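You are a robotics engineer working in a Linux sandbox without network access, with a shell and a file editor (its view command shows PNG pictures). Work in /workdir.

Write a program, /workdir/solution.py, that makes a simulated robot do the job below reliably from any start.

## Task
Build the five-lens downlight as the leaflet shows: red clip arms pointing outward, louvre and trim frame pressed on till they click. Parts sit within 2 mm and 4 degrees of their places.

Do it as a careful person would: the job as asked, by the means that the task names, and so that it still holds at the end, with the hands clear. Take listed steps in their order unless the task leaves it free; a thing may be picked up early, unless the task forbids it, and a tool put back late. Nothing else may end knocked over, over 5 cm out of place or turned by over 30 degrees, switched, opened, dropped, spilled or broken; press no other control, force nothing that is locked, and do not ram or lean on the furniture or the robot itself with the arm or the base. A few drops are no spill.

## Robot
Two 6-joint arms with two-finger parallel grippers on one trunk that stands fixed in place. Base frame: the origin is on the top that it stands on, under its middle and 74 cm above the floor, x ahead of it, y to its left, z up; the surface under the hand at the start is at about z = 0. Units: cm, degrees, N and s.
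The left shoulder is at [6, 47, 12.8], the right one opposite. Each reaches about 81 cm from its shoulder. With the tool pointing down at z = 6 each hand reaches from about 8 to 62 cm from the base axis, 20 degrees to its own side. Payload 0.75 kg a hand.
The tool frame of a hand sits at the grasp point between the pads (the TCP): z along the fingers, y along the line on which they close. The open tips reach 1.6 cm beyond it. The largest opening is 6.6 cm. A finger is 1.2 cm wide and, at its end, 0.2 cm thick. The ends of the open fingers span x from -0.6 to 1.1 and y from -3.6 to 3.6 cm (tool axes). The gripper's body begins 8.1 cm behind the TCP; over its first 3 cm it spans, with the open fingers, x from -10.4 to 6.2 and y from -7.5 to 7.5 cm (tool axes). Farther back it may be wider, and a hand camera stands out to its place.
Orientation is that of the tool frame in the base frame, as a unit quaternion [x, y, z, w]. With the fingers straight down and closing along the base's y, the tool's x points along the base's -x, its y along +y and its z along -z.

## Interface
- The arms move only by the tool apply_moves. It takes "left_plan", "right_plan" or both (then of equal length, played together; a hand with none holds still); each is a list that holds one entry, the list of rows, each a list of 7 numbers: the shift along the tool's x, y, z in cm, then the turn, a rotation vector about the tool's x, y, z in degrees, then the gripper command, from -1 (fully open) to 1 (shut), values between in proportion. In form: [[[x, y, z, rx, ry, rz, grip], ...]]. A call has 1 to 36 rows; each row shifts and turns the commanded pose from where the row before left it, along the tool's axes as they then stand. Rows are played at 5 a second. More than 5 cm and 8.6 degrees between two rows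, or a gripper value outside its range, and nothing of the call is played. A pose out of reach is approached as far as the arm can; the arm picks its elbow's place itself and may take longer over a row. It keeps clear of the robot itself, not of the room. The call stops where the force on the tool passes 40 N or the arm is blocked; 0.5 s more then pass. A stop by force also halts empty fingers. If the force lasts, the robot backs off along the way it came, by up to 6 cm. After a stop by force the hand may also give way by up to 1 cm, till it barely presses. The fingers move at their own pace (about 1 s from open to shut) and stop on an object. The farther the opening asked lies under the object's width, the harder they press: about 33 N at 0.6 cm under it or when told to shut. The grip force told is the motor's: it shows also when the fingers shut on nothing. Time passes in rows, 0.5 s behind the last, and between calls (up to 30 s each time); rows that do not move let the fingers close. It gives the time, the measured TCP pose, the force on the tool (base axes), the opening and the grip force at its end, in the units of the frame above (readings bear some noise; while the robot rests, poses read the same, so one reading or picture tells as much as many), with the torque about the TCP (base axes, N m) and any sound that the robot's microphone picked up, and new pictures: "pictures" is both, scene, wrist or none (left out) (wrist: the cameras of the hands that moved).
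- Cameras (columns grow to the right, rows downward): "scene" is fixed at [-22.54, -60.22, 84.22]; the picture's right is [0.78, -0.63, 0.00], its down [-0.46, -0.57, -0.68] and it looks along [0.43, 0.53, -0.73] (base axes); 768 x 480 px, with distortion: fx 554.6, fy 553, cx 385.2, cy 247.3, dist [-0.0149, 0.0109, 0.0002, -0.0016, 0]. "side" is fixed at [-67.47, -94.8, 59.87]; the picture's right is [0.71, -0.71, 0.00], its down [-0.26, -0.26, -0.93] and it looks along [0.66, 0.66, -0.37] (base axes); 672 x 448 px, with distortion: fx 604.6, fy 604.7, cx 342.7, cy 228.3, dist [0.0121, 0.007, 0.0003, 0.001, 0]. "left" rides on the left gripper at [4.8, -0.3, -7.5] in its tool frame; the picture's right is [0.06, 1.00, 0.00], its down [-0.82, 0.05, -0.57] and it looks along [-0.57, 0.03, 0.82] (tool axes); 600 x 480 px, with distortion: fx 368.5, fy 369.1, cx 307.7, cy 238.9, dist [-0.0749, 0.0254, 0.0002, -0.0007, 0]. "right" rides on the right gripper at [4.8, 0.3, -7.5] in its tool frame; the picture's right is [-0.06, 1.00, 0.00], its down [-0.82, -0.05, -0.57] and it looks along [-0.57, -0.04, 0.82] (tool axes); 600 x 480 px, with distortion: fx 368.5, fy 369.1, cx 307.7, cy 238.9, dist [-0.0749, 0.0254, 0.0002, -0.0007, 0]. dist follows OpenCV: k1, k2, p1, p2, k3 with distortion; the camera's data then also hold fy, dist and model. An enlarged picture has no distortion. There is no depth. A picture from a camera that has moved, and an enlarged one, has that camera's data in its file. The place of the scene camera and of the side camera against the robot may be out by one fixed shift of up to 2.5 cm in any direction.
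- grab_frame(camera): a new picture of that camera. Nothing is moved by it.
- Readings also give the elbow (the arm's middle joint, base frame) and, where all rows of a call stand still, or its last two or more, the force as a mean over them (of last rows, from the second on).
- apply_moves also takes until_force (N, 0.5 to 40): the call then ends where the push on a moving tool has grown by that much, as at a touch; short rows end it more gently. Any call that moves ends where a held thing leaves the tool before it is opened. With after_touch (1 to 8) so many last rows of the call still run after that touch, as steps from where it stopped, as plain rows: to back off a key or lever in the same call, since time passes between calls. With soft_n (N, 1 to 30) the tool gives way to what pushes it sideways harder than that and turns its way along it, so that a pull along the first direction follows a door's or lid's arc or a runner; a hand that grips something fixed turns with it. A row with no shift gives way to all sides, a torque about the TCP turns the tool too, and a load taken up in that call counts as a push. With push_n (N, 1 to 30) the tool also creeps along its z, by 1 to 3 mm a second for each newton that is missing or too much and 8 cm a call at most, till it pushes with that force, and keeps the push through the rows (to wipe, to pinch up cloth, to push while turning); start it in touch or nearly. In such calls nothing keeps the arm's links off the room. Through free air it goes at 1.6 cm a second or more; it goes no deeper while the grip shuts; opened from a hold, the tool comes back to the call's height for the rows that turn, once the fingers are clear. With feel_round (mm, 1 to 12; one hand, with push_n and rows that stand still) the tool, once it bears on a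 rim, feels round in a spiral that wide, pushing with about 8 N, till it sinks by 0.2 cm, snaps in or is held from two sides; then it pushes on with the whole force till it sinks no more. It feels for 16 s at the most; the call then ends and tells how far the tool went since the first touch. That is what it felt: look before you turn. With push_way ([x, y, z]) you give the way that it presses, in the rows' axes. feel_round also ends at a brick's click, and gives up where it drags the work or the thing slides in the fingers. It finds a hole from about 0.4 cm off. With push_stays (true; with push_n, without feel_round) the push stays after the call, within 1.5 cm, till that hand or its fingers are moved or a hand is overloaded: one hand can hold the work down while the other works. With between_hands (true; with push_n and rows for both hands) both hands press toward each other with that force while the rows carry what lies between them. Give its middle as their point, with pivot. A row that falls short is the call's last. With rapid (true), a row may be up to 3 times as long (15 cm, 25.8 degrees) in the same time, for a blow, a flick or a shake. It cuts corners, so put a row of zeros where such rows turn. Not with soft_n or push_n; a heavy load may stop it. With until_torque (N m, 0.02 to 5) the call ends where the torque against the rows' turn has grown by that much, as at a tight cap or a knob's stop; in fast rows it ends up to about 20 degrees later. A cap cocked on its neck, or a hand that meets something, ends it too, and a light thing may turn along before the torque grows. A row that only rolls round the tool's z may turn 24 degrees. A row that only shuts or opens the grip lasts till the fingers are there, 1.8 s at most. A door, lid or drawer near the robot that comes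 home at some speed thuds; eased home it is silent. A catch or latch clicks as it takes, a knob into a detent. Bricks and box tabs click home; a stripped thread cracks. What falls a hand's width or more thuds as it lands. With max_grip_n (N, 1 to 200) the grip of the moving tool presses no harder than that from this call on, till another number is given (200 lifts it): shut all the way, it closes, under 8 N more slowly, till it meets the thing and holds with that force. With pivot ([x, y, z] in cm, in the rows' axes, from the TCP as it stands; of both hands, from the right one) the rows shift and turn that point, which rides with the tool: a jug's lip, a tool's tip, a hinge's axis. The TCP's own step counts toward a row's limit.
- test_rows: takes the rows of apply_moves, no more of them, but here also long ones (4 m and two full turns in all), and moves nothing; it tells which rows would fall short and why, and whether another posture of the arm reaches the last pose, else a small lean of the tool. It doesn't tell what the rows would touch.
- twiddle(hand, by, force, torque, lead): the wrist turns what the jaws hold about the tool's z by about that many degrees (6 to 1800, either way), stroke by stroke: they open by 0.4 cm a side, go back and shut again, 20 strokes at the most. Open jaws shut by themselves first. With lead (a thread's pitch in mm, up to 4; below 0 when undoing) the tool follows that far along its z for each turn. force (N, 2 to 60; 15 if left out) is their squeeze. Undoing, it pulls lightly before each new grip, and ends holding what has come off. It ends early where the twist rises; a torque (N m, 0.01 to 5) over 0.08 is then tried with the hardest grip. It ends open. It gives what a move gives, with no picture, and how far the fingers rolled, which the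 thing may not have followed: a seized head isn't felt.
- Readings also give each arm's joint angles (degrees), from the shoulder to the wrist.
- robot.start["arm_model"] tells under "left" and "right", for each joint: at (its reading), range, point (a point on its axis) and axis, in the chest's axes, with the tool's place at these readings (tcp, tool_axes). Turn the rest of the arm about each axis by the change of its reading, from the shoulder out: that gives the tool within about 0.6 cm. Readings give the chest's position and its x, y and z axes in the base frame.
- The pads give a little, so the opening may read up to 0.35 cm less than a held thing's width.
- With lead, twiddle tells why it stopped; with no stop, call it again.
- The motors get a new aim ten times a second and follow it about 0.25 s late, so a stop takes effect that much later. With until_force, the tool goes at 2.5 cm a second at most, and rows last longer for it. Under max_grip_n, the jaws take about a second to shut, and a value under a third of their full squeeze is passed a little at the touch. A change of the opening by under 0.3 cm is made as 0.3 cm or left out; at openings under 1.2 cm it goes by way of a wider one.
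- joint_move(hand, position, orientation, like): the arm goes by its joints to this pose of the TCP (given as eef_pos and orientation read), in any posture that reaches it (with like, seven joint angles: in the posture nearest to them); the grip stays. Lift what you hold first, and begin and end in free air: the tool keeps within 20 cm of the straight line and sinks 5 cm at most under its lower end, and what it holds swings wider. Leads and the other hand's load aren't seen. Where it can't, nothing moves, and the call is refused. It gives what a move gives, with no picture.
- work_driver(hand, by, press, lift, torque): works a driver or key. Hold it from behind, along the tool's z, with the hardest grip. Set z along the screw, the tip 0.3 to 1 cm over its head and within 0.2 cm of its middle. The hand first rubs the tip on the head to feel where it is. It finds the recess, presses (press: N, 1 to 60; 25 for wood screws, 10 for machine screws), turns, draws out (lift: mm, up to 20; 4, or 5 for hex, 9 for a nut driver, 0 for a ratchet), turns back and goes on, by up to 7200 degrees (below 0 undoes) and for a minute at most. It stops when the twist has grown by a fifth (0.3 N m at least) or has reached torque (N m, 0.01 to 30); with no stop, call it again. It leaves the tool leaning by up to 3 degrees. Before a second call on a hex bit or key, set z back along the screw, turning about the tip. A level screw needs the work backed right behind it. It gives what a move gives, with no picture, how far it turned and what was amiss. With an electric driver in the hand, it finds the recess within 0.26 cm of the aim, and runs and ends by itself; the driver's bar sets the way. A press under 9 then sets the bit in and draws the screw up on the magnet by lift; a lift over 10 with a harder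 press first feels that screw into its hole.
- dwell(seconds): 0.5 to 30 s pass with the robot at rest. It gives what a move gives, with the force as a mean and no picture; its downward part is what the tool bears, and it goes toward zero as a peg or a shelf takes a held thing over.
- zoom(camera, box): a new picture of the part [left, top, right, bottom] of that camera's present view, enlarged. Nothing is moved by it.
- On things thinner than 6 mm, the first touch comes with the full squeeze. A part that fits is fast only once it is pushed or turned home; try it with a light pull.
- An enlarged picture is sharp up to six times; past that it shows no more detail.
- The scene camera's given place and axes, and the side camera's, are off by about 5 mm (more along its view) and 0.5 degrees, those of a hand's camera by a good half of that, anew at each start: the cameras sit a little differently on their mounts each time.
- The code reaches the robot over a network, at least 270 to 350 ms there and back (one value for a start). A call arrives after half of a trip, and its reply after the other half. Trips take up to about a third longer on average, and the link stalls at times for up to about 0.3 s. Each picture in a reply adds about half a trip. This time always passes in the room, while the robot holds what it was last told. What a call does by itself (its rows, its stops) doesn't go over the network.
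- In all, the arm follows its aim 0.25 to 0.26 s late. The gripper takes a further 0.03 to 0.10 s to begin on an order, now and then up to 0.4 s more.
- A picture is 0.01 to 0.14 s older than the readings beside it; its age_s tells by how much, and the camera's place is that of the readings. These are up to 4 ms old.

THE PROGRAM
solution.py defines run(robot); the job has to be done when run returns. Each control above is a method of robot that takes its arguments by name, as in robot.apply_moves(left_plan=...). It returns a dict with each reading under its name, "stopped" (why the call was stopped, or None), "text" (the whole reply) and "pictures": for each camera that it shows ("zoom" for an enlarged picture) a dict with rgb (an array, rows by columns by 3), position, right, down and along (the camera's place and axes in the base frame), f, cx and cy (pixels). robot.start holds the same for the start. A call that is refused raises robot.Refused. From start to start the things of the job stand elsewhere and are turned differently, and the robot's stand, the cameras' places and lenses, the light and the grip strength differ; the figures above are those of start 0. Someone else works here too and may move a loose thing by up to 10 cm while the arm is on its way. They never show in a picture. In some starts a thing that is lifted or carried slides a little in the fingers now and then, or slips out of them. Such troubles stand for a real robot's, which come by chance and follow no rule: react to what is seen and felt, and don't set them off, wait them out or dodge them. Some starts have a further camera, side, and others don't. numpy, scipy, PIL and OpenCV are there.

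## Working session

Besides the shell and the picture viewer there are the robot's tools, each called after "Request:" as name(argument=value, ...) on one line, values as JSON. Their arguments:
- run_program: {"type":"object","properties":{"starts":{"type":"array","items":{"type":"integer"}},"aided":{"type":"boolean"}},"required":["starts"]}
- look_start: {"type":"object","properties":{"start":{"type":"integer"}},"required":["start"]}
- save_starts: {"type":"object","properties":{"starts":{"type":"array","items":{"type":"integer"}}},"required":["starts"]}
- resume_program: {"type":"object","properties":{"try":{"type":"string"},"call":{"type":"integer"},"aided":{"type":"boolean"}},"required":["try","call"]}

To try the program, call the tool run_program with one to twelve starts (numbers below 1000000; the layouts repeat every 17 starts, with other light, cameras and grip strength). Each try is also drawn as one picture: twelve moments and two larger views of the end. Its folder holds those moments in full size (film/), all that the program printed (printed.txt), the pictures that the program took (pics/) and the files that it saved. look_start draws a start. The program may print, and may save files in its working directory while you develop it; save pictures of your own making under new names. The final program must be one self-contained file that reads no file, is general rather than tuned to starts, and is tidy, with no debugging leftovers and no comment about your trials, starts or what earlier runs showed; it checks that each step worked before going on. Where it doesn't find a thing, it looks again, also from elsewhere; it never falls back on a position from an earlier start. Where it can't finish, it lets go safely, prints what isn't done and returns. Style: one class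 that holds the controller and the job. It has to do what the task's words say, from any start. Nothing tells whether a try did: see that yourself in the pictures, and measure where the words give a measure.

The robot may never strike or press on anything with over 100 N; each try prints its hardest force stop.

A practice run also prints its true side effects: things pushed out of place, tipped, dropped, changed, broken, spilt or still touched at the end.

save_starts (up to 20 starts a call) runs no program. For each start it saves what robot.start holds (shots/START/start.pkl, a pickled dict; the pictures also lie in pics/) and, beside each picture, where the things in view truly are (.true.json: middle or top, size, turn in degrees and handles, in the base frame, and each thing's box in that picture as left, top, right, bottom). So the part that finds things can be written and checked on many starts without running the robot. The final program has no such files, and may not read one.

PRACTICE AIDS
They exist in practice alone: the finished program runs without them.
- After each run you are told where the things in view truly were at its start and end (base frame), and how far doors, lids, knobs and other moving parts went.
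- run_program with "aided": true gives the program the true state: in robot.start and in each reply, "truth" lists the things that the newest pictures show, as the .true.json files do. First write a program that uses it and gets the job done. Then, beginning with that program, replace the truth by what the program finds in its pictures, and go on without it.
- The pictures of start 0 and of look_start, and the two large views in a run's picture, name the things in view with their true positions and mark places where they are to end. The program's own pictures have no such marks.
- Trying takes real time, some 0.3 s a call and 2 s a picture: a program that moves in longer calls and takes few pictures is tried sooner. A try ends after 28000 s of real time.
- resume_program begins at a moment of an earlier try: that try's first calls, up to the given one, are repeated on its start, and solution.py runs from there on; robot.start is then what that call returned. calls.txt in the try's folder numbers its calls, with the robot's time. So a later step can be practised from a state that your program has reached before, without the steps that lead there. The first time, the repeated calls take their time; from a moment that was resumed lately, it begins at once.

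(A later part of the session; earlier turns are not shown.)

```bash
cd /workdir; cat dev/src/e_motion.py dev/src/g_plan.py
```

```text
# ------------------------------------------------------------- controller and job

SIDE_WALL, FRONT_WALL = 57.5, 64.0  # the arms keep inside these
MAST_BALLS = np.array([[0, 0, 2.5, 6.0]] + [[-0.27 * z, 0, z, 3.8] for z in range(8, 70, 4)])
FOOT_BALLS = np.array([[x, y, z, r] for x, y, _ in SHOULDER.values() for z, r in ((0, 8), (12, 8.5))])
PARKED = {"left": standing(32, 44, 180, 22), "right": standing(32, -47, 180, 22)}
SITE_BALLS = np.array([[x, 0, 2, 3.2 if abs(x) < 8 else 2.0] for x in range(-10, 11, 2)])
APPROACH = 9.0  # a part is first looked at from this far above its grasp
PLAY = 1.3  # the fingers open this much wider than the part
HOVER = 3.0  # a part is lined up this far above its seat
AWAY = {"left": np.array([-0.5, -1, 0]), "right": np.array([-0.5, 1, 0])}  # where reach runs out
HOPELESS = 100  # moves that cost this much are not tried


def pauses(kind):
    """Where a held part pauses on its way into a seat, far enough aside for the camera to see
    the body below it."""
    aside = 2.0 + 0.75 * WIDTH[kind]
    first = shift(-5, 1.5 * aside) if kind == "clip" else shift(0, aside)
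    return first @ shift(z=HOVER + 3.5), shift(0, aside, HOVER), shift(0, -aside, HOVER)


@dataclass(eq=False)
class Thing:
    """Something on the table.  A part has a pose in the hand while it is held, and
    a seat in the body's frame once it is fitted."""
    kind: str
    pose: np.ndarray
    in_hand: np.ndarray = None
    seat: np.ndarray = None
    fast: bool = False  # whether it has clicked
    seen_by: str = None  # the hand that has last seen it from close by
    evidence: float = 0.0  # how well a picture has matched it where it is
    misses: int = 0  # failed attempts to fit it with its present grasp


class Setback(Exception):
    """An attempt went wrong in a way that another attempt may put right."""


class Downlight:
    """Drives the two arms and builds the downlight step by step."""

    def __init__(self, robot):
        self.robot = robot
        self.state = robot.start
        self.random = np.random.default_rng(0)
        self.offsets = {hand: np.zeros(6) for hand in HANDS}  # true joint angles less read ones
        self.doubt = {hand: np.diag([0.5, 0.6, 0.8, 2.5, 2.5, 3.0]) ** 2 for hand in HANDS}
        self.aim = {hand: self.joints(hand) for hand in HANDS}  # commanded joint angles
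        self.slack = {hand: np.zeros(6) for hand in HANDS}
        self.aim_known = {hand: False for hand in HANDS}
        self.opening = {hand: FULL_GAP for hand in HANDS}
        self.mount = {}
        self.held = {hand: None for hand in HANDS}
        self.clicks = 0  # how many have been heard
        self.balked = []  # (hand, posture, penalty) of moves that have gone wrong
        self.things = []
        self.body = Thing("body", np.eye(4))
        self.site = np.eye(4)  # where the body is to stand
        self.last_seen = []  # where to look first for something that has gone missing
        self.fallen = set()  # the kinds of part that may have toppled
        self.mislaid = False  # whether a part that has gone missing may lie on the body
        self.product = shape_of("body")  # the body with all that has been fitted to it

    # ---- readings

    def joints(self, hand):
        tool = shift(*self.state[f"{hand}_eef_pos"])
        tool[:3, :3] = Rotation.from_quat(self.state[f"{hand}_orientation"]).as_matrix()
        return posture(hand, tool @ TOOL_TO_PINCH, reached=True) + self.offsets[hand]

    def pose(self, hand):
        return hand_pose(hand, self.joints(hand))

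    def gap(self, hand):
        return self.state[f"{hand}_finger_gap"]

    def bearing(self, hand):
        """Whether the hand rests on something, by more force than friction could account for."""
        return self.state[f"{hand}_wrist_force"][Z] > 22

    # ---- moving

    def rows(self, hand, postures):
        commands = np.array([self.aim[hand], *postures]) - self.offsets[hand]
        tools = hand_pose(hand, commands) @ inv(TOOL_TO_PINCH)
        grip = 1 - 2 * self.opening[hand] / FULL_GAP
        return [[*map(float, seen_from(a, b)), grip] for a, b in zip(tools, tools[1:])]

    def play(self, hand, postures, rest=1, **options):
        """Lead the command through postures.  Returns False if the call was cut short."""
        postures = list(postures)
        postures += [postures[-1] if postures else self.aim[hand]] * rest
        for first in range(0, len(postures), 36):
            batch = postures[first:first + 36]
            lag = self.aim[hand] - self.joints(hand)
            plan = {f"{hand}_plan": [self.rows(hand, batch)]}
            try:
                self.state = self.robot.apply_moves(**plan, **options)
            except self.robot.Refused as refusal:
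                raise Setback("a move was refused") from refusal
            self.clicks += bool(re.search("heard:.*(snap|click)", self.state["text"]))
            if self.state["stopped"] or "out of reach" in self.state["text"]:
                self.aim[hand], self.slack[hand] = self.joints(hand), np.zeros(6)
                self.aim_known[hand] = False
                return False
            self.aim[hand] = batch[-1]
            taken_up = batch[-1] - self.joints(hand) - lag
            self.slack[hand] = np.clip(self.slack[hand] + taken_up, -DEAD_BAND, DEAD_BAND)
        return True

    def reset_aim(self, hand):
        """Command the pose that the hand has, since rows only ever add to the command."""
        joints = self.joints(hand)
        try:
            self.state = self.robot.joint_move(hand=hand, position=self.state[f"{hand}_eef_pos"],
                                               orientation=self.state[f"{hand}_orientation"])
        except self.robot.Refused:
            return
        self.aim[hand], self.aim_known[hand] = joints, True

    def lead(self, hand, change):
        """What each joint's command needs in addition to get over its friction."""
        share = np.clip(np.abs(change) / [0.04, 0.08, 0.08, 0.08, 0.08, 0.12], 0, 1) ** 2
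        return share * (DEAD_BAND * np.sign(change) - self.slack[hand]) * [1, 1, 1, 0, 0, 1]

    def glide(self, hand, goal, pace=1.5, rest=1, **options):
        """Move the measured pose along a straight line to goal, pace cm to a row."""
        here = self.pose(hand)
        step = between(here, goal)
        count = int(max(norm(step[:3]) / pace, norm(step[3:]) / (3 * pace))) + 1
        line = np.array([moved(here, step * n / count) for n in range(1, count + 1)])
        changes = posture(hand, line) - self.joints(hand)
        if np.isnan(changes).any() or np.abs(np.diff(changes, axis=0, prepend=0)).max() > 30:
            return False
        return self.play(hand, self.aim[hand] + self.lead(hand, changes[-1]) + changes, rest, **options)

    def nudge(self, hand, error):
        """One small move that takes out an error, above all in x, y and heading."""
        weights = np.array([30, 30, 10, 1, 1, 5.0])
        rates = jacobian(hand, self.joints(hand)) * weights[:, None]
        change = np.linalg.solve(rates.T @ rates + np.diag([1, 8, 4, 1, 1, 0.2]), rates.T @ (weights * error))
        return self.play(hand, [self.aim[hand] + self.lead(hand, change) + change * [1, 1, 1, 0.8, 0.8, 1]])

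    def settle(self, hand, goal, within=0.06, tries=8):
        """Nudge the hand until it rests on goal.  Returns whether it does."""
        for _ in range(tries):
            error = between(self.pose(hand), goal)
            if norm(error[:2]) < within and np.all(
                    np.abs(error[2:]) < np.array([0.0, 0.7, 0.7, 0.1]) + 2 * within):
                return True
            error[2:5] -= np.clip(error[2:5], [-0.04, -0.4, -0.4], [0.04, 0.4, 0.4])
            before = self.aim[hand]
            if norm(error[:3]) > 2 or norm(error[3:]) > 6 or not self.nudge(hand, error):
                return False
            if self.bearing(hand):
                self.play(hand, [before])
                return False
        return False

    def reach(self, hand, goal, within=0.15, pace=1.5):
        """Glide to goal and settle there."""
        if not self.glide(hand, goal, pace):
            raise Setback("the arm was stopped")
        self.settle(hand, goal, within)
        if norm(between(self.pose(hand), goal)[:3]) > 0.3 + 2 * within:
            raise Setback("the arm fell short")

    def set_opening(self, hand, opening):
        self.opening[hand] = float(np.clip(opening, 0, FULL_GAP))
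        self.play(hand, [], rest=2)

    # ---- keeping clear

    def carried(self, thing):
        return (thing if thing.seat is None else self.body) in self.held.values()

    def clearance(self, balls, ignore=(), floor=0.0):
        """Least distance from balls to the table and the things on it."""
        centres, radii = balls[..., :3], balls[..., 3]
        room = centres[..., 2] - floor
        for thing in self.things:
            if thing not in ignore and not self.carried(thing):
                for planes in bounds_of(thing.kind):
                    planes = planes @ inv(thing.pose)
                    room = np.minimum(room, (centres @ planes[:, :3].T + planes[:, 3]).max(-1))
        return (room - radii).min(-1)

    def arm_room(self, hand, joints, extra=None, ignore=(), floor=0.0, other_parked=False):
        """Least distance from an arm to the room, the things and the rest of the robot."""
        result = np.full(joints.shape[:-1], -9.0)
        possible = joint_room(hand, joints - self.offsets[hand]) >= 0
        balls = arm_balls(hand, joints[possible], extra)
        other = HANDS[hand == "left"]
        other_joints = posture(other, PARKED[other]) if other_parked else self.joints(other)
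        trunk = np.vstack([MAST_BALLS, arm_balls(other, other_joints, finger_balls(5)[::8])])
        room = self.clearance(balls, ignore, floor)
        room = np.minimum(room, ([FRONT_WALL, SIDE_WALL] - balls[..., :2] - balls[..., 3:]).min((-1, -2)))
        for mine, fixed in ((balls, trunk), (balls[..., len(UPPER_ARM_BALLS) + 1:, :], FOOT_BALLS)):
            square = ((mine[..., :3] ** 2).sum(-1)[..., None] + (fixed[:, :3] ** 2).sum(-1)
                      - 2 * mine[..., :3] @ fixed[:, :3].T)
            apart = np.sqrt(np.maximum(square, 0)) - mine[..., 3:] - fixed[:, 3]
            room = np.minimum(room, apart.min((-1, -2)))
        result[possible] = room
        return result

    def load_balls(self, hand):
        """Balls round the fingertips and round what they hold, with a margin."""
        balls = np.array([[0, side * self.gap(hand) / 2, z, 1.5] for side in SIDES for z in (1, 5)])
        part = self.held[hand]
        return np.vstack([balls, placed_balls(part.in_hand, part_balls(part.kind))]) if part else balls

    def routes(self, hand, start, end):
        """Lists of postures that lead clear of everything from start to end, shortest first."""
        extra = self.load_balls(hand)

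        def room(joints):
            return self.arm_room(hand, joints, extra, floor=2.5)

        def clear(a, b):
            line = room(np.linspace(a, b, int(np.abs(b - a).max() / 3) + 3))
            return line.min() >= min(0.5, line[0] - 0.3, line[-1] - 0.3)

        start = np.clip(start, *(np.add(limit[hand], self.offsets[hand]) + margin
                                 for limit, margin in ((JOINT_LOW, 0.01), (JOINT_HIGH, -0.01))))
        if clear(start, end):
            yield [end]
        middle = (start + end) / 2
        for size in (8, 20, 40):
            detours = middle + self.random.normal(size=(120, 6)) * size * [1, 1, 1, 0.6, 0.6, 2]
            detours = detours[room(detours) > 2]
            for via in detours[np.argsort(norm(detours - middle, axis=1))][:25]:
                if clear(start, via) and clear(via, end):
                    yield [via, end]
        for _ in range(150):
            vias = np.array([start, end]) + self.random.normal(size=(2, 6)) * [15, 20, 25, 10, 20, 30]
            if room(vias).min() > 2 and clear(start, vias[0]) and clear(*vias) and clear(vias[1], end):
                yield [*vias, end]

    @staticmethod
    def path(hand, corners, pace):
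        """Postures along straight joint moves, with the hand no more than pace cm apart."""
        postures = []
        for a, b in zip(corners, corners[1:]):
            time = np.linspace(0, 1, 41)
            line = hand_pose(hand, a + (b - a) * time[:, None])
            steps = np.array([between(p, q) for p, q in zip(line, line[1:])])
            cost = np.maximum((norm(steps[:, :3], axis=1) + 0.03 * norm(steps[:, 3:], axis=1)) / pace,
                              norm(steps[:, 3:], axis=1) / 7.5)
            total = np.r_[0, np.cumsum(cost + 1e-6)]
            marks = np.cumsum([0.4, 0.7] + [1.0] * int(max(total[-1] - 1, 0)) + [0.7, 0.35])
            share = np.interp(marks / marks[-1] * total[-1], total, time)
            postures += list(a + (b - a) * share[:, None])
        return postures

    def passable(self, hand, postures):
        """Whether the robot's own check lets the hand follow postures."""
        stride = len(postures) // 35 + 1
        rows = self.rows(hand, postures[::-1][::stride][::-1])
        try:
            return "fall short" not in self.robot.test_rows(**{f"{hand}_plan": [rows]})["text"]
        except self.robot.Refused:
            return False

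    def travel(self, hand, goal):
        """Bring the hand through free air to goal.  Returns whether it got there."""
        if not self.aim_known[hand]:
            self.reset_aim(hand)
        start, end = self.aim[hand], posture(hand, goal)
        if joint_room(hand, end - self.offsets[hand]) < 0:
            return False
        for _, route in zip(range(6), self.routes(hand, start, end)):
            postures = self.path(hand, [start, *route], 3.0 if self.held[hand] else 4.5)
            if self.passable(hand, postures):
                if not self.play(hand, postures, rest=2):
                    return False
                last = end - [start, *route][-2]
                self.slack[hand] = np.where(np.abs(last) > 2, DEAD_BAND * np.sign(last), self.slack[hand])
                return True
        return False

    def park(self, hand):
        there = norm(between(self.pose(hand), PARKED[hand]) / [1, 1, 1, 3, 3, 3]) < 6
        return there or self.travel(hand, PARKED[hand])

    def make_way_for(self, hand):
        if not self.park(HANDS[hand == "left"]):
            raise Setback("the other arm could not make way")

    # ---- planning

    def pose_costs(self, hand, poses, ignore=()):
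        """How awkward hand poses are for the arm; infinite where it cannot take them up."""
        joints = posture(hand, poses)
        room = self.arm_room(hand, joints, ignore=ignore, other_parked=True)
        freedom = joint_room(hand, joints - self.offsets[hand])
        stretch = np.maximum(-38 - joints[..., 2], 0) / 12
        cost = tilt_of(poses) / 20 + np.maximum(2.5 - room, 0) + np.maximum(4 - freedom, 0) / 2 + stretch ** 2
        for other, balked, penalty in self.balked:
            cost += (other == hand) * penalty * np.exp(-(norm(joints - balked, axis=-1) / 25) ** 2)
        return np.where(room > 0.3, cost, np.inf)

    def on_body(self, pose):
        return bool(np.all(np.abs(inv(self.body.pose) @ pose[:, 3] - [0, 0, 5, 1]) < [9, 2, 3.4, 1]))

    def pick_costs(self, hand, thing, pose=None, chosen=slice(None)):
        """Cost of picking a thing up, for each of its symmetries (rows) and grasps (columns)."""
        kind, pose = thing.kind, thing.pose if pose is None else pose
        choices, awkward = (values[chosen] for values in grasps(kind))
        poses = (pose @ symmetries(kind))[:, None] @ choices
        roll = np.abs(poses[..., 2, 1])
        cost = np.where(roll < 0.56, awkward + 60 * np.maximum(roll - 0.15, 0), np.inf)
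        cost += self.on_body(pose) * tilt_of(poses) / 5
        ignore = [thing] + self.assembly() * (kind == "body" or self.on_body(pose))
        for stage in (poses, poses @ shift(z=APPROACH), shift(z=5) @ poses):
            cost[cost < np.inf] += self.pose_costs(hand, stage[cost < np.inf], ignore) / 2
        fingers = np.vstack([finger_balls(WIDTH[kind] + spare) for spare in (0, PLAY)])
        floor = carry(pose, shape_of(kind).corners)[:, 2].min()
        floor -= 1.0 * on_stands(kind, pose)
        tips = placed_balls(poses[cost < np.inf], fingers)
        room = self.clearance(tips, [thing] + ignore * (kind != "lens"), floor - 0.3)
        squeeze = 8 * np.maximum(0.6 - room, 0) + 30 * np.maximum(-room, 0)
        cost[cost < np.inf] += np.where((room > -0.7) & (tips[..., 2].min(-1) > floor - 0.25), squeeze, np.inf)
        return cost

    def best_hand(self, thing):
        return min(HANDS, key=lambda hand: self.pick_costs(hand, thing).min())

    def place_costs(self, hand, kind, seat, choices):
        """Cost of bringing a part to a seat (in the base frame), by symmetry and grasp."""
        seats = (seat @ symmetries(kind, True))[:, None]
        poses = np.array([seats @ stage @ choices for stage in (np.eye(4), *pauses(kind))])
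        return self.pose_costs(hand, poses, self.assembly()).sum(0) / 2

    def direct_costs(self, hand, kind, seat, spare=0.6):
        """For each grasp, the cost of fitting a part to a seat with it, with spare cm of reach left."""
        choices, costs = grasps(kind)
        good = suits(kind, choices)
        costs = np.full(len(costs), np.inf)
        costs[good] = self.place_costs(hand, kind, shift(*AWAY[hand] * spare) @ seat, choices[good]).min(0)
        return costs

    def free_places(self, balls, ignore, aside=27):
        """Poses on the table, up to aside from its middle, at which balls have room, with that room."""
        x, y, heading = np.array(list(product(range(16, 44, 3), range(-aside, aside + 1, 3), range(0, 360, 15)))).T
        poses = turn(Z, heading)
        poses[:, 0, 3], poses[:, 1, 3] = x, y
        room = self.clearance(placed_balls(poses, balls), ignore, floor=-9)
        return poses[room > 1.2], room[room > 1.2]

    def moving_costs(self, hand, site):
        """For each grasp of the body, the cost of setting it down at a site with it."""
        poses = (site @ symmetries("body"))[:, None] @ grasps("body")[0]
        return sum(self.pose_costs(hand, shift(*AWAY[hand][:2], z) @ poses, self.assembly()) for z in (0, 7)).min(0)

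    def building_cost(self, site, picks, spare):
        """Cost of fitting the remaining parts at a site, given the costs of picking them up."""
        total = 0.0
        for kind in dict.fromkeys(self.to_do()):
            seats = self.free_seats(kind)
            for seat in seats[::max(len(seats) - 1, 1)]:
                fitting = {hand: 2 * self.direct_costs(hand, kind, site @ seat, spare) for hand in HANDS}
                easiest = min(costs.min() for costs in fitting.values())
                if easiest > HOPELESS and kind == self.to_do()[0]:
                    return np.inf
                for part in self.known(kind):
                    direct = min((picks[hand, part] + fitting[hand]).min() for hand in HANDS)
                    regrasp = easiest + min(picks[hand, part].min() for hand in HANDS)
                    if kind == "board":  # it is hard to pick up from the bare table
                        total += min(direct, regrasp + 200, 300)
                    else:
                        total += min(direct, regrasp + 20, 80) / (1 + (kind in SMALL))
                total += min(easiest / 2, 30)
        return total

    def choose_site(self):
        """Where to build, or None for where the body is, and the loose parts that are in the way."""
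        body = self.body
        parts = [thing for thing in self.things if thing.kind in SEATS and thing.seat is None]
        picks = {(hand, part): self.pick_costs(hand, part).min(0) for hand in HANDS for part in parts + [body]}
        movable = [part for part in parts if part.kind != "board" and not self.holder()
                   and min(picks[hand, part].min() for hand in HANDS) < 20]
        sites, room = self.free_places(SITE_BALLS, self.assembly() + movable)
        balls, in_way = placed_balls(sites, SITE_BALLS), np.zeros((len(sites), len(movable)), bool)
        for blocks, part in zip(in_way.T, movable):
            apart = self.clearance(balls, [thing for thing in self.things if thing is not part], floor=-9)
            blocks[:] = apart < 1.2
            room = np.where(blocks, room, np.minimum(room, apart))
        bother = 20 + 35 * in_way.sum(1) - 3 * np.minimum(room, 4)
        order = np.argsort(norm(sites[:, :2, 3] - [28, 1], axis=1) + bother / 8 + 99 * (sites[:, 1, 0] < 0))
        options = []
        for i in order[:60]:
            moving = min(((0 if self.holder() else picks[hand, body]) + self.moving_costs(hand, sites[i])).min()
                         for hand in ([self.holder()] if self.holder() else HANDS))
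            options.append((self.building_cost(sites[i], picks, 2.0) + bother[i] + moving, sites[i],
                            [part for part, blocks in zip(movable, in_way[i]) if blocks]))
        here = standing(*body.pose[:2, 3], heading_of(body.pose))
        if not self.holder() and self.clearance(placed_balls(here, SITE_BALLS), self.assembly(), floor=-9) > 0:
            options.append((self.building_cost(here, picks, 1.5) - 12, None, []))
        best, site, blockers = min(options, key=lambda option: option[0], default=(np.inf, None, []))
        if best == np.inf:
            raise Setback("there is no room to build")
        return site, blockers

    def choose_rest(self, hand, seats):
        """Where to set the held part down, so that it can best be fitted to one of the seats from
        there, or without seats, so that it is out of the way.  A toppled part is set on an edge,
        tipped so far that it falls back towards its base."""
        part = self.held[hand]
        kind, grasp = part.kind, inv(part.in_hand)
        if on_stands(kind, part.pose):
            return part.pose
        balls = part_balls(kind) + [0, 0, 0, 3.0 if kind in TOPPLED else 1.0]
        places, room = self.free_places(balls, [], 42)
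        body = self.body.pose
        taken = carry(np.array([body, self.site]), SITE_BALLS[:, :3]).reshape(-1, 3)
        places = places[norm(carry(places, balls[:, :3])[:, :, None] - taken, axis=-1).min((1, 2)) > 6]
        wanted = [28, 0 if seats else 22 * np.sign(SHOULDER[hand][Y])]
        fitting = {other: np.min([self.direct_costs(other, kind, body @ seat) for seat in seats], 0)
                   for other in HANDS if seats}
        usual = ATTITUDES[kind][0] if kind in SMALL else turn(X, -60 * (kind in TOPPLED))
        options = [(HOPELESS, part.pose)]
        for extra, attitude in ((0, usual), (30, part.pose), (35, part.in_hand)):
            poses = places @ resting(kind, turn(Z, -heading_of(attitude)) @ shift(*-attitude[:3, 3]) @ attitude)
            cost = sum(self.pose_costs(hand, shift(z=z) @ poses @ grasp) for z in (0, 7)) / 2 + extra
            cost += norm(poses[:, :2, 3] - wanted, axis=1) / 4
            for i in [i for i in np.argsort(cost + self.random.uniform(0, 3, len(cost))) if cost[i] < np.inf][:60]:
                after = [(self.pick_costs(other, part, shift(*AWAY[other]) @ poses[i], costs < np.inf)
                          + costs[costs < np.inf]).min(initial=np.inf) for other, costs in fitting.items()]
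                options.append((cost[i] + min(after + [50]), poses[i]))
            if min(option[0] for option in options) < 30:
                break
        return min(options, key=lambda option: option[0])[1]
```

```bash
cd /workdir; cat dev/src/h_job.py
```

```text
    # ---- handling parts

    def choose_grasp(self, hand, thing, extra):
        """The best grasp, given an extra cost for each.  The thing's pose is turned to suit it."""
        poses = thing.pose @ symmetries(thing.kind)
        choices = grasps(thing.kind)[0]
        swing = np.abs(posture(hand, poses[:, None] @ choices) - self.joints(hand)).max(-1)
        cost = self.pick_costs(hand, thing) + extra + np.nan_to_num(swing) / 60
        if cost.min() == np.inf:
            raise Setback(f"the {thing.kind} cannot be gripped as planned")
        row, column = np.unravel_index(cost.argmin(), cost.shape)
        thing.pose = poses[row]
        return choices[column]

    def balk(self, hand, pose, penalty):
        """Make poses like this one less attractive from now on."""
        self.balked.append((hand, posture(hand, pose), penalty))

    def approach(self, hand, thing, extra):
        """Bring the open hand above a thing, look at it, and return the grasp for it."""
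        self.make_way_for(hand)
        self.opening[hand] = min(WIDTH[thing.kind] + PLAY, FULL_GAP)
        thing.seen_by = None
        for _ in range(8):
            grasp = self.choose_grasp(hand, thing, extra)
            line = thing.pose @ grasp @ np.array([shift(z=z) for z in np.linspace(APPROACH, -0.6, 6)])
            if thing.seen_by and norm(between(self.pose(hand), line[0]) / [1, 1, 1, 5, 5, 5]) < 3.5:
                postures = posture(hand, line)
                if np.isfinite(postures).all() and self.passable(hand, postures):
                    return grasp
                self.balk(hand, thing.pose @ grasp, 60)
            elif self.travel(hand, line[0]):
                if thing not in self.take_stock(hand):
                    self.lose(thing)
                    view = self.view(hand, self.state["pictures"][hand])
                    self.note(thing.kind, self.track(view, thing, 30), thing)
                thing.seen_by = hand
            else:
                self.balk(hand, thing.pose @ grasp, 30)
        raise Setback(f"there is no way to the {thing.kind}")

    def over_carrier(self, pose):
        """How far the fingertips of a hand at this pose are above the top of the lens carrier."""
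        tips = box(-0.505, 0.505, -1.3, 1.3, 0, 0)
        return carry(inv(self.body.pose) @ pose, tips)[:, 2].min() - CARRIER_TOP

    def pick(self, hand, thing, extra=0.0):
        """Pick a thing up, steering the fingers round it by the hand's camera."""
        kind, grasp = thing.kind, self.approach(hand, thing, extra)
        self.log("grasp", seen_from(np.eye(4), grasp))
        astray = kind == "lens" and self.on_body(thing.pose)

        def goal(height=0.0):
            pose = thing.pose @ grasp
            return shift(z=astray * max(0.35 - self.over_carrier(pose), 0)) @ pose @ shift(z=height)

        self.balk(hand, goal(), 8)  # taken back once the grasp holds
        for height in (3.0, 0.7):
            self.reach(hand, goal(height), 0.12)
            self.note(kind, self.track(self.look(hand), thing), thing)
        self.settle(hand, goal(0.35), 0.06, 4)
        if self.lower(hand, goal(), 0.15 if astray else 0.3) > 0.45:
            raise Setback(f"the fingers are blocked beside the {kind}")
        self.set_opening(hand, WIDTH[kind] - 1.0)
        thing.in_hand, thing.misses, self.held[hand] = inv(self.pose(hand)) @ thing.pose, 0, thing
        excess = self.gap(hand) - WIDTH[kind] + 0.1
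        if excess < 0.2:
            thing.in_hand = squared(kind, thing.in_hand)
        if not -0.4 < excess < (0.1 if astray else 0.4 + 2 * abs(grasp[2, 1])):
            self.let_go(hand)
            self.lose(thing)
            raise Setback(f"the fingers missed the {kind}")
        self.glide(hand, shift(z=5) @ self.pose(hand), 1.0)
        self.check_hold(hand, self.grab(hand), margin=0.03)
        self.balked.pop()
        self.last_seen = []

    def lose(self, thing):
        """Strike a thing off the list, and remember where to look for it first."""
        self.last_seen, self.mislaid = [thing.pose[:2, 3]], True
        thing.seen_by = None
        if thing in self.things:
            self.things.remove(thing)

    def let_go(self, hand):
        """Open the fingers a little and lift them clear."""
        part, self.held[hand] = self.held[hand], None
        self.note(part.kind, self.pose(hand) @ part.in_hand, part)
        self.set_opening(hand, max(WIDTH[part.kind], self.gap(hand)) + 0.9)
        if part.kind in TOPPLED:  # it leans on the lower finger, and falls as that is drawn out
            self.glide(hand, self.pose(hand) @ shift(z=4), 0.4)
            self.lose(part)
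        self.glide(hand, shift(z=2.5) @ self.pose(hand), 0.6, rest=0)
        self.glide(hand, shift(z=4.5) @ self.pose(hand))

    def lower(self, hand, goal, stride=0.3):
        """Step down to goal, or until something bears the hand.  Returns the height that is left."""
        owed, free_aim = 0.0, self.aim[hand]
        while owed < 0.6:
            error = between(self.pose(hand), goal)
            height = -error[2]
            if height < 0.06:
                return height
            error[2] = -min(height + 0.03, stride)
            error[3:5] -= np.clip(error[3:5], -0.4, 0.4)
            if not self.nudge(hand, error * np.r_[[owed < 0.2] * 2, 1, [owed < 0.2] * 3]):
                raise Setback("the arm was stopped")
            sunk = height - (self.pose(hand) - goal)[2, 3]
            owed = max(owed - error[2] - 1.3 * sunk, 0.0)
            if self.bearing(hand):
                break
            if sunk > 0.08:
                free_aim = self.aim[hand]
        self.play(hand, [free_aim])
        return (self.pose(hand) - goal)[2, 3]

    def press(self, hand, most, sink):
        """Push straight down, harder and harder up to most newtons, until it clicks or the hand
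        has sunk by sink."""
        start, nominal, top = self.aim[hand], self.joints(hand), self.pose(hand)
        give = -np.degrees(np.degrees(jacobian(hand, nominal)[2]) / 100 / STIFFNESS)  # per newton
        trim, clicks = np.zeros(6), self.clicks
        for force in range(4, most + 1, 2):
            if not self.play(hand, [start + give * force + trim]):
                return
            self.log("press", force, between(top, self.pose(hand)), self.state[f"{hand}_wrist_force"])
            if self.clicks > clicks or (top - self.pose(hand))[2, 3] > sink:
                break
            drift = ((self.pose(hand) - top) @ inv(WRIST_TO_PINCH))[:2, 3]
            trim += posture(hand, shift(*-drift) @ top) - nominal
        self.play(hand, np.linspace(self.aim[hand], start, 4)[1:])

    def press_home(self, part):
        """Press with both fingertips on the rim of a part that lies on its seat."""
        top = symmetries(part.kind) @ shift(z=shape_of(part.kind).high[2])
        touches = (top[:, None] @ turn(Y, [0, 6, -6, 12, -12])).reshape(-1, 4, 4)
        costs = np.array([self.pose_costs(hand, part.pose @ touches, self.assembly()) for hand in HANDS])
        row, column = np.unravel_index(costs.argmin(), costs.shape)
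        hand, touch, clicks = HANDS[row], touches[column], self.clicks
        self.see_body(hand)
        self.opening[hand] = PRESSED[part.kind]
        if not self.travel(hand, part.pose @ touch @ shift(z=6)):
            raise Setback(f"there is no way to the {part.kind}")
        for height in (3.0, 0.6):
            self.note("body", self.track(self.look(hand), self.body, 21))
            self.reach(hand, part.pose @ touch @ shift(z=height), 0.1)
        self.lower(hand, shift(z=-0.5) @ part.pose @ touch)
        self.press(hand, 36, 0.5)
        self.glide(hand, shift(z=5) @ self.pose(hand), 1.0)
        part.fast = self.clicks > clicks
        if self.inspect(hand, [part]) or not part.fast:
            raise Setback(f"the {part.kind} did not click")

    def set_down(self, hand, pose):
        """Stand the held part on the table at pose."""
        part = self.held[hand]
        if not self.travel(hand, shift(z=7) @ pose @ inv(part.in_hand)):
            self.balk(hand, pose @ inv(part.in_hand), 30)
            raise Setback(f"there is no way to set the {part.kind} down")
        self.take_stock(hand)
        self.check_hold(hand, self.state["pictures"][hand], strict=False)
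        under = self.known("kit") * int(on_stands(part.kind, pose))
        if self.clearance(placed_balls(pose, part_balls(part.kind)), under, floor=-9) < 0.3:
            raise Setback("something is in the way")
        goal = pose @ inv(part.in_hand)
        self.reach(hand, shift(z=1.2) @ goal, 0.3)
        self.lower(hand, shift(z=-1.5) @ goal)
        self.let_go(hand)
        part.seen_by = None

    def over_seat(self, hand, seat, height=0.0):
        """The hand's pose when its part is that far above a seat."""
        return self.body.pose @ seat @ shift(z=height) @ inv(self.held[hand].in_hand)

    def line_up(self, hand, seat):
        """Find the body exactly, and bring the held part over a seat.  The part hides its seat,
        so the body is seen from both sides, which also cancels errors in the hand's heading."""
        fits = []
        for pause in pauses(self.held[hand].kind):
            if fits:
                self.reach(hand, self.over_seat(hand, seat @ pause), 0.3)
            elif not self.travel(hand, self.over_seat(hand, seat @ pause)):
                self.balk(hand, self.over_seat(hand, seat, HOVER), 30)
                raise Setback("there is no way to the body")
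            picture = self.grab(hand)
            self.check_hold(hand, picture)
            self.body.seen_by = None
            fits.append(self.track(self.view(hand, picture), self.body, steady=True))
            self.note("body", fits[-1]).seen_by = hand
        self.log("two sides", seen_from(fits[1], fits[2]))
        self.note("body", moved(fits[1], between(fits[1], fits[2]) / 2))
        self.reach(hand, self.over_seat(hand, seat, height=HOVER), 0.2)

    def place(self, hand, seat):
        """Put the held part into a seat, given in the body's frame, and let go of it."""
        part, kind, clicks = self.held[hand], self.held[hand].kind, self.clicks
        self.line_up(hand, seat)
        for _ in range(4):
            self.reach(hand, self.over_seat(hand, seat, height=ENTRY[kind] + 0.38), 0.05, 0.8)
            if not self.check_hold(hand, self.grab(hand)):
                break
        else:
            part.misses += 1
            raise Setback(f"the {kind} keeps sliding in the fingers")
        self.log("entry", between(self.pose(hand), self.over_seat(hand, seat)))
        if kind == "lens":  # it is let go before the fingertips touch the carrier and jolt the others
            goal = self.over_seat(hand, seat, height=max(0.15 - self.over_carrier(self.over_seat(hand, seat)), 0.55))
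            if self.lower(hand, shift(z=0.1) @ goal, 0.2) < 0.1:
                self.settle(hand, goal, 0.1, 4)
        else:
            self.lower(hand, self.over_seat(hand, seat, height=-0.15))
        self.check_hold(hand, self.grab(hand), margin=0.12)
        error = seen_from(self.body.pose @ seat, self.pose(hand) @ part.in_hand)
        self.log("lowered", error)
        if (error[2] + 0.12 * abs(error[4]) * (kind not in SMALL) > ENTRY[kind] - 0.15
                or norm(error[:2]) > {"lens": 0.4, "clip": 0.28}.get(kind, 0.35)):
            self.glide(hand, shift(z=4) @ self.pose(hand), 0.8)
            part.misses += 1
            raise Setback(f"the {kind} did not go in")
        if kind in PRESSED and self.clicks == clicks:
            self.press(hand, 28, 0.25)
        self.let_go(hand)
        part.fast = kind in PRESSED and self.clicks > clicks
        self.set_seat(part, seat)

    # ---- checking

    def set_seat(self, part, seat):
        """Record that a part is in a seat, or with None, that it is not."""
        part.seat = seat
        self.product = assembled([thing for thing in self.things if thing.seat is not None])
        self.note("body", self.body.pose)

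    def side_view(self, hand, distance=20, steep=20, anew=False, along=0.0):
        """A view of the body from the side, aimed that far along it; with anew, from somewhere
        else than last time.  None if the hand cannot get there."""
        target = standing(*self.body.pose[:2, 3], heading_of(self.body.pose), 3.0) @ shift(along)
        return self.look(hand) if self.face(hand, target, distance, steep, across=True, anew=anew) else None

    def see_body(self, hand):
        """Find the body with a hand's camera."""
        for _ in range(3):
            if not self.search(["body"], self.last_seen):
                break
            body, view = self.body, self.side_view(hand, 20 if self.body.seen_by == hand else 26)
            if view is None:
                break
            try:
                self.note("body", self.track(view, body, 15 if body.seen_by == hand else 60))
                body.seen_by = hand
                return
            except Setback:
                if body not in self.take_stock(hand):
                    self.lose(body)
        raise Setback("the body cannot be seen")

    def judge(self, view, part):
        """How much a view speaks for a part being in its seat (above 0) or against it, and the
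        best fit of the part otherwise.  None if the view does not show the seat."""
        shape = shape_of(part.kind)
        rest = assembled([thing for thing in self.things if thing.seat is not None and thing is not part])
        others = [(rest, self.body.pose)]
        found = fit(view, shape, part.pose, others, spread=(0.1, 0.5) if part.kind == "lens" else (0.3, 3.0))
        if found.share < 0.4:
            return None
        limits = np.array([0.25, 0.25, 0.45 if part.kind in PRESSED else 0.3, 5, 6, 5])
        error = np.abs(seen_from(part.pose, found.pose) / limits).max()
        score = min(found.support - 0.48, 0.3 * (1 - error))
        self.log("judge", part.kind, round(found.support, 2), round(found.share, 2), seen_from(part.pose, found.pose))
        if part.kind == "lens":
            strays = [locate(view, shape, part.pose @ guesses, 3, others, keep=4, reaches=(4, 3, 2, 2), spread=(0.15, 4))
                      for guesses in ASTRAY[:1 if score > 0.2 else None]]
            self.log("   wedged", *[round(stray.support, 2) for stray in strays])
            stray = max((stray for stray in strays if abs(seen_from(part.pose, stray.pose)[X]) < PITCH / 2 + 0.05),
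                        key=lambda stray: stray.support, default=found)
            score, found = min(score, found.support - stray.support + 0.03), stray
        elif score < 0:
            guesses = [part.pose @ shift(x, 0, z) for x, z in product((-1, 0, 1), (0.4, 1.0))]
            found = max(found, locate(view, shape, guesses, 15, others), key=lambda f: f.support)
        if score < 0.08: self.log("   stray", round(found.support, 2), seen_from(part.pose, found.pose))
        return score, found

    def inspect(self, hand, parts, doubt=0.0):
        """Check that parts sit in their seats, if need be from two sides.  Unseats and returns
        those that don't."""
        body, verdicts, pending = self.body, {part: [] for part in parts}, parts
        steep = 50 if any(part.kind == "lens" for part in parts) else 20

        def total(part):
            return sum(score + part.fast for score, _ in verdicts[part]) - doubt

        for eye, anew in product((hand, HANDS[hand == "left"]), (False, True)):
            along = 0.6 * np.mean([part.seat[X, 3] for part in pending]) * (anew or eye != hand)
            view = self.side_view(eye, 20, steep, anew, along)
            if view is None:
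                continue
            guesses = variants(view, body.pose, (-2, 0, 2), (-0.03, 0, 0.03))
            seen = locate(view, self.product, guesses, 15 if body.seen_by == eye else 45)
            if seen.support < 0.55:
                rest = assembled([thing for thing in self.things if thing.seat is not None and thing not in parts])
                seen = max(seen, locate(view, rest, guesses, 45), key=lambda found: found.support)
            self.log("inspect", round(seen.support, 2))
            if seen.support < 0.38:
                with suppress(Setback):
                    self.see_body(eye)
                continue
            self.note("body", seen.pose).seen_by = eye
            for part in pending:
                verdict = self.judge(view, part)
                if verdict:
                    verdict[1].pose = inv(body.pose) @ verdict[1].pose
                    verdicts[part].append(verdict)
            pending = [part for part in pending if len(verdicts[part]) < 1 + (total(part) < 0.08)]
            if not pending:
                break
        wrong = [part for part in parts if total(part) < 0]
        for part in wrong:
            self.set_seat(part, None)
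            best = max((found for _, found in verdicts[part]), key=lambda found: found.support, default=None)
            if best and best.support > 0.45 + doubt:
                part.pose = body.pose @ best.pose
            else:
                self.lose(part)
        return wrong

    # ---- the job

    def free_seats(self, kind):
        taken = [thing.seat[:3, 3] for thing in self.things if thing.kind == kind and thing.seat is not None]
        return [seat for seat in SEATS[kind] if all(norm(seat[:3, 3] - place) > 1 for place in taken)]

    def to_do(self):
        return [kind for kind in SEATS for _ in self.free_seats(kind)]

    def seek(self, kind):
        """Search for a part, and stand it up if it has toppled.  Returns whether it was found."""
        for _ in range(4):
            if not self.search([kind], self.last_seen):
                self.fallen.add(kind)
                return False
            if self.known(kind):
                return True
            part = next(thing for thing in self.things if upright(thing.kind) == kind)
            self.pick(self.best_hand(part), part)
            self.put_away()
        raise Setback(f"the {kind} could not be stood up")

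    def set_up_body(self):
        """Leave the body where the arms can work on it, or clear such a place and carry it there.
        Returns whether it was moved."""
        body = self.body
        for _ in range(6):
            if body not in self.held.values():
                self.put_away()
            if not self.seek("body"):
                raise Setback("the body was not found")
            site, blockers = self.choose_site()
            self.log("site", None if site is None else (site[:2, 3], heading_of(site)), [b.kind for b in blockers])
            self.site = body.pose if site is None else site
            if site is None:
                return False
            if not blockers:
                break
            self.pick(self.best_hand(blockers[0]), blockers[0])
        else:
            raise Setback("the place for the body could not be cleared")
        if not self.holder():
            extra = {hand: self.moving_costs(hand, site) for hand in HANDS}
            hand = min(HANDS, key=lambda hand: (self.pick_costs(hand, body) + extra[hand]).min())
            self.pick(hand, body, extra[hand])
        hand, sites = self.holder(), site @ symmetries("body")
        self.set_down(hand, sites[self.pose_costs(hand, sites @ inv(body.in_hand), self.assembly()).argmin()])
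        self.see_body(hand)
        return True

    def check_seats(self, kind, doubt):
        """See whether a part that has gone missing lies in or on a free seat."""
        places, seats = self.last_seen, self.free_seats(kind)
        strays = [Thing(kind, self.body.pose @ seat) for seat in seats]
        for stray, seat in zip(strays, seats):
            self.things.append(stray)
            self.set_seat(stray, seat)
        self.inspect(self.body.seen_by or "left", strays, doubt)
        self.last_seen, self.mislaid = places, False

    def find(self, kind):
        """Make sure that a loose part of this kind is known, unless it has fallen into its seat."""
        if not self.seek("body"):
            raise Setback("the body was not found")
        if self.mislaid and not any(self.on_body(thing.pose) for thing in self.known(kind)):
            self.check_seats(kind, 0.1)
        if self.free_seats(kind) and not self.seek(kind):
            self.check_seats(kind, 0.02)
            if self.free_seats(kind) and not self.known(kind):
                raise Setback(f"no {kind} was found")

    def fetch(self, kind):
        """Pick up a part of this kind, if possible with a grasp that lets it be fitted, or else
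        move the body first."""
        body, options = self.body, []
        fitting = {hand: np.min([self.direct_costs(hand, kind, body.pose @ seat)
                                 for seat in self.free_seats(kind)], 0) for hand in HANDS}
        astray = [thing for thing in self.known(kind) if self.on_body(thing.pose)]
        for hand, thing in product(HANDS, astray or self.known(kind)):
            extra = np.minimum(fitting[hand], 40)
            options.append(((self.pick_costs(hand, thing) + extra).min() - (body.seen_by == hand), hand, thing, extra))
        cost, hand, thing, extra = min(options, key=lambda option: option[0])
        awkward = min(costs.min() for costs in fitting.values()) > HOPELESS or kind == "board" and cost > 39
        if awkward and self.persist(self.set_up_body):
            return
        self.log("fetch", kind, hand, round(cost, 1), thing.pose[:3, 3])
        if cost == np.inf:
            places = [thing.pose[:2, 3] for thing in self.known(kind)]
            self.search([kind] * (len(places) + 1), places)
            raise Setback(f"the {kind} is out of reach")
        if cost < 39 and body.seen_by != hand:
            self.see_body(hand)
        self.pick(hand, thing, extra)

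    def add(self, kind):
        """Fit one part of this kind, by way of the table if it needs a new grasp."""
        for _ in range(5):
            if not self.holder():
                self.find(kind)
                if not self.free_seats(kind):
                    return
                self.fetch(kind)
            if not self.holder():
                continue
            hand, body = self.holder(), self.body
            part, seats = self.held[hand], self.free_seats(kind)
            grasp = inv(part.in_hand)
            self.log("in hand", seen_from(np.eye(4), grasp), self.gap(hand))
            usable = suits(kind, grasp, spare=1.0) and part.misses < 3
            if usable and body.seen_by != hand and min(
                    self.place_costs(hand, kind, body.pose @ seat, grasp[None]).min() for seat in seats) < HOPELESS:
                self.see_body(hand)
            cost = np.array([self.place_costs(hand, kind, body.pose @ seat, grasp[None])[:, 0] for seat in seats])
            if usable and cost.min() < HOPELESS:
                cost += np.abs(symmetries(kind, True)[:, 0, 1]) * 3
                number, variant = np.unravel_index(cost.argmin(), cost.shape)
                self.place(hand, seats[number] @ symmetries(kind, True)[variant])
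                last = kind in SMALL and not self.free_seats(kind)
                due = [thing for thing in self.assembly() if thing is part or last and thing.kind in SMALL]
                if self.inspect(hand, due):
                    raise Setback(f"not everything sits right after fitting the {kind}")
                return
            self.set_down(hand, self.choose_rest(hand, seats))
        raise Setback(f"no grasp of the {kind} lets it be fitted")

    def next_step(self):
        """Do what comes next in the leaflet's order, given what is done."""
        part = self.holder() and self.held[self.holder()]
        loose = [thing for thing in self.assembly() if thing.kind in PRESSED and not thing.fast]
        if part is self.body:
            self.set_up_body()
        elif part and part.kind != self.undone()[0]:
            self.put_away()
        elif loose:
            self.press_home(loose[0])
        else:
            self.add(self.to_do()[0])

    def undone(self):
        return [thing.kind for thing in self.assembly() if thing.kind in PRESSED and not thing.fast] + self.to_do()

    def recover(self):
        """After a setback, lift the hands clear and forget what they no longer hold."""
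        for hand in HANDS:
            part = self.held[hand]
            if self.dropped(hand):
                self.held[hand] = None
                self.lose(part)
                self.fallen.add(upright(part.kind))
                self.last_seen = [self.pose(hand)[:2, 3]]
            if self.pose(hand)[2, 3] < 9:
                self.glide(hand, shift(z=10 - self.pose(hand)[2, 3]) @ self.pose(hand), 1.0)

    def look_anew(self):
        """Forget the loose things, in case one of them was mistaken, and look for them again."""
        for thing in self.things:
            thing.evidence = 0.0
        self.things = [thing for thing in self.things if thing.kind not in SEATS or thing.seat is not None
                       or self.carried(thing) or self.on_body(thing.pose)]
        self.balked = []
        self.look_round()

    def persist(self, step, *arguments, tries=7):
        """Carry out a step, and try it again after a setback."""
        for attempt in range(tries):
            try:
                if attempt == 4:
                    self.look_anew()
                return step(*arguments)
            except Setback as setback:
                print(f"Setback: {setback}.")
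                self.recover()
                if attempt == tries - 1:
                    raise

    def put_away(self):
        """Set down whatever is still held, gently, wherever there is room."""
        hand = self.holder()
        if hand:
            self.set_down(hand, self.choose_rest(hand, []))

    def build(self):
        """Do the whole job, and say what is left undone if that proves impossible."""
        with suppress(Setback):
            self.persist(self.survey)
            self.persist(self.search, ["body"] + self.to_do())
            self.persist(self.set_up_body)
            for _ in range(30):
                if self.undone():
                    self.persist(self.next_step)
        with suppress(Setback):
            self.persist(self.put_away, tries=3)
        for hand in HANDS:
            if self.held[hand] and self.park(hand):
                with suppress(Setback):
                    self.lower(hand, shift(z=-self.pose(hand)[2, 3]) @ self.pose(hand), 0.5)
                self.let_go(hand)
            self.park(hand)
        print("Not done: " + ", ".join(self.undone()) if self.undone() else "The downlight is built.")

    def log(self, *words):
        pass


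def run(robot):
    Downlight(robot).build()
```

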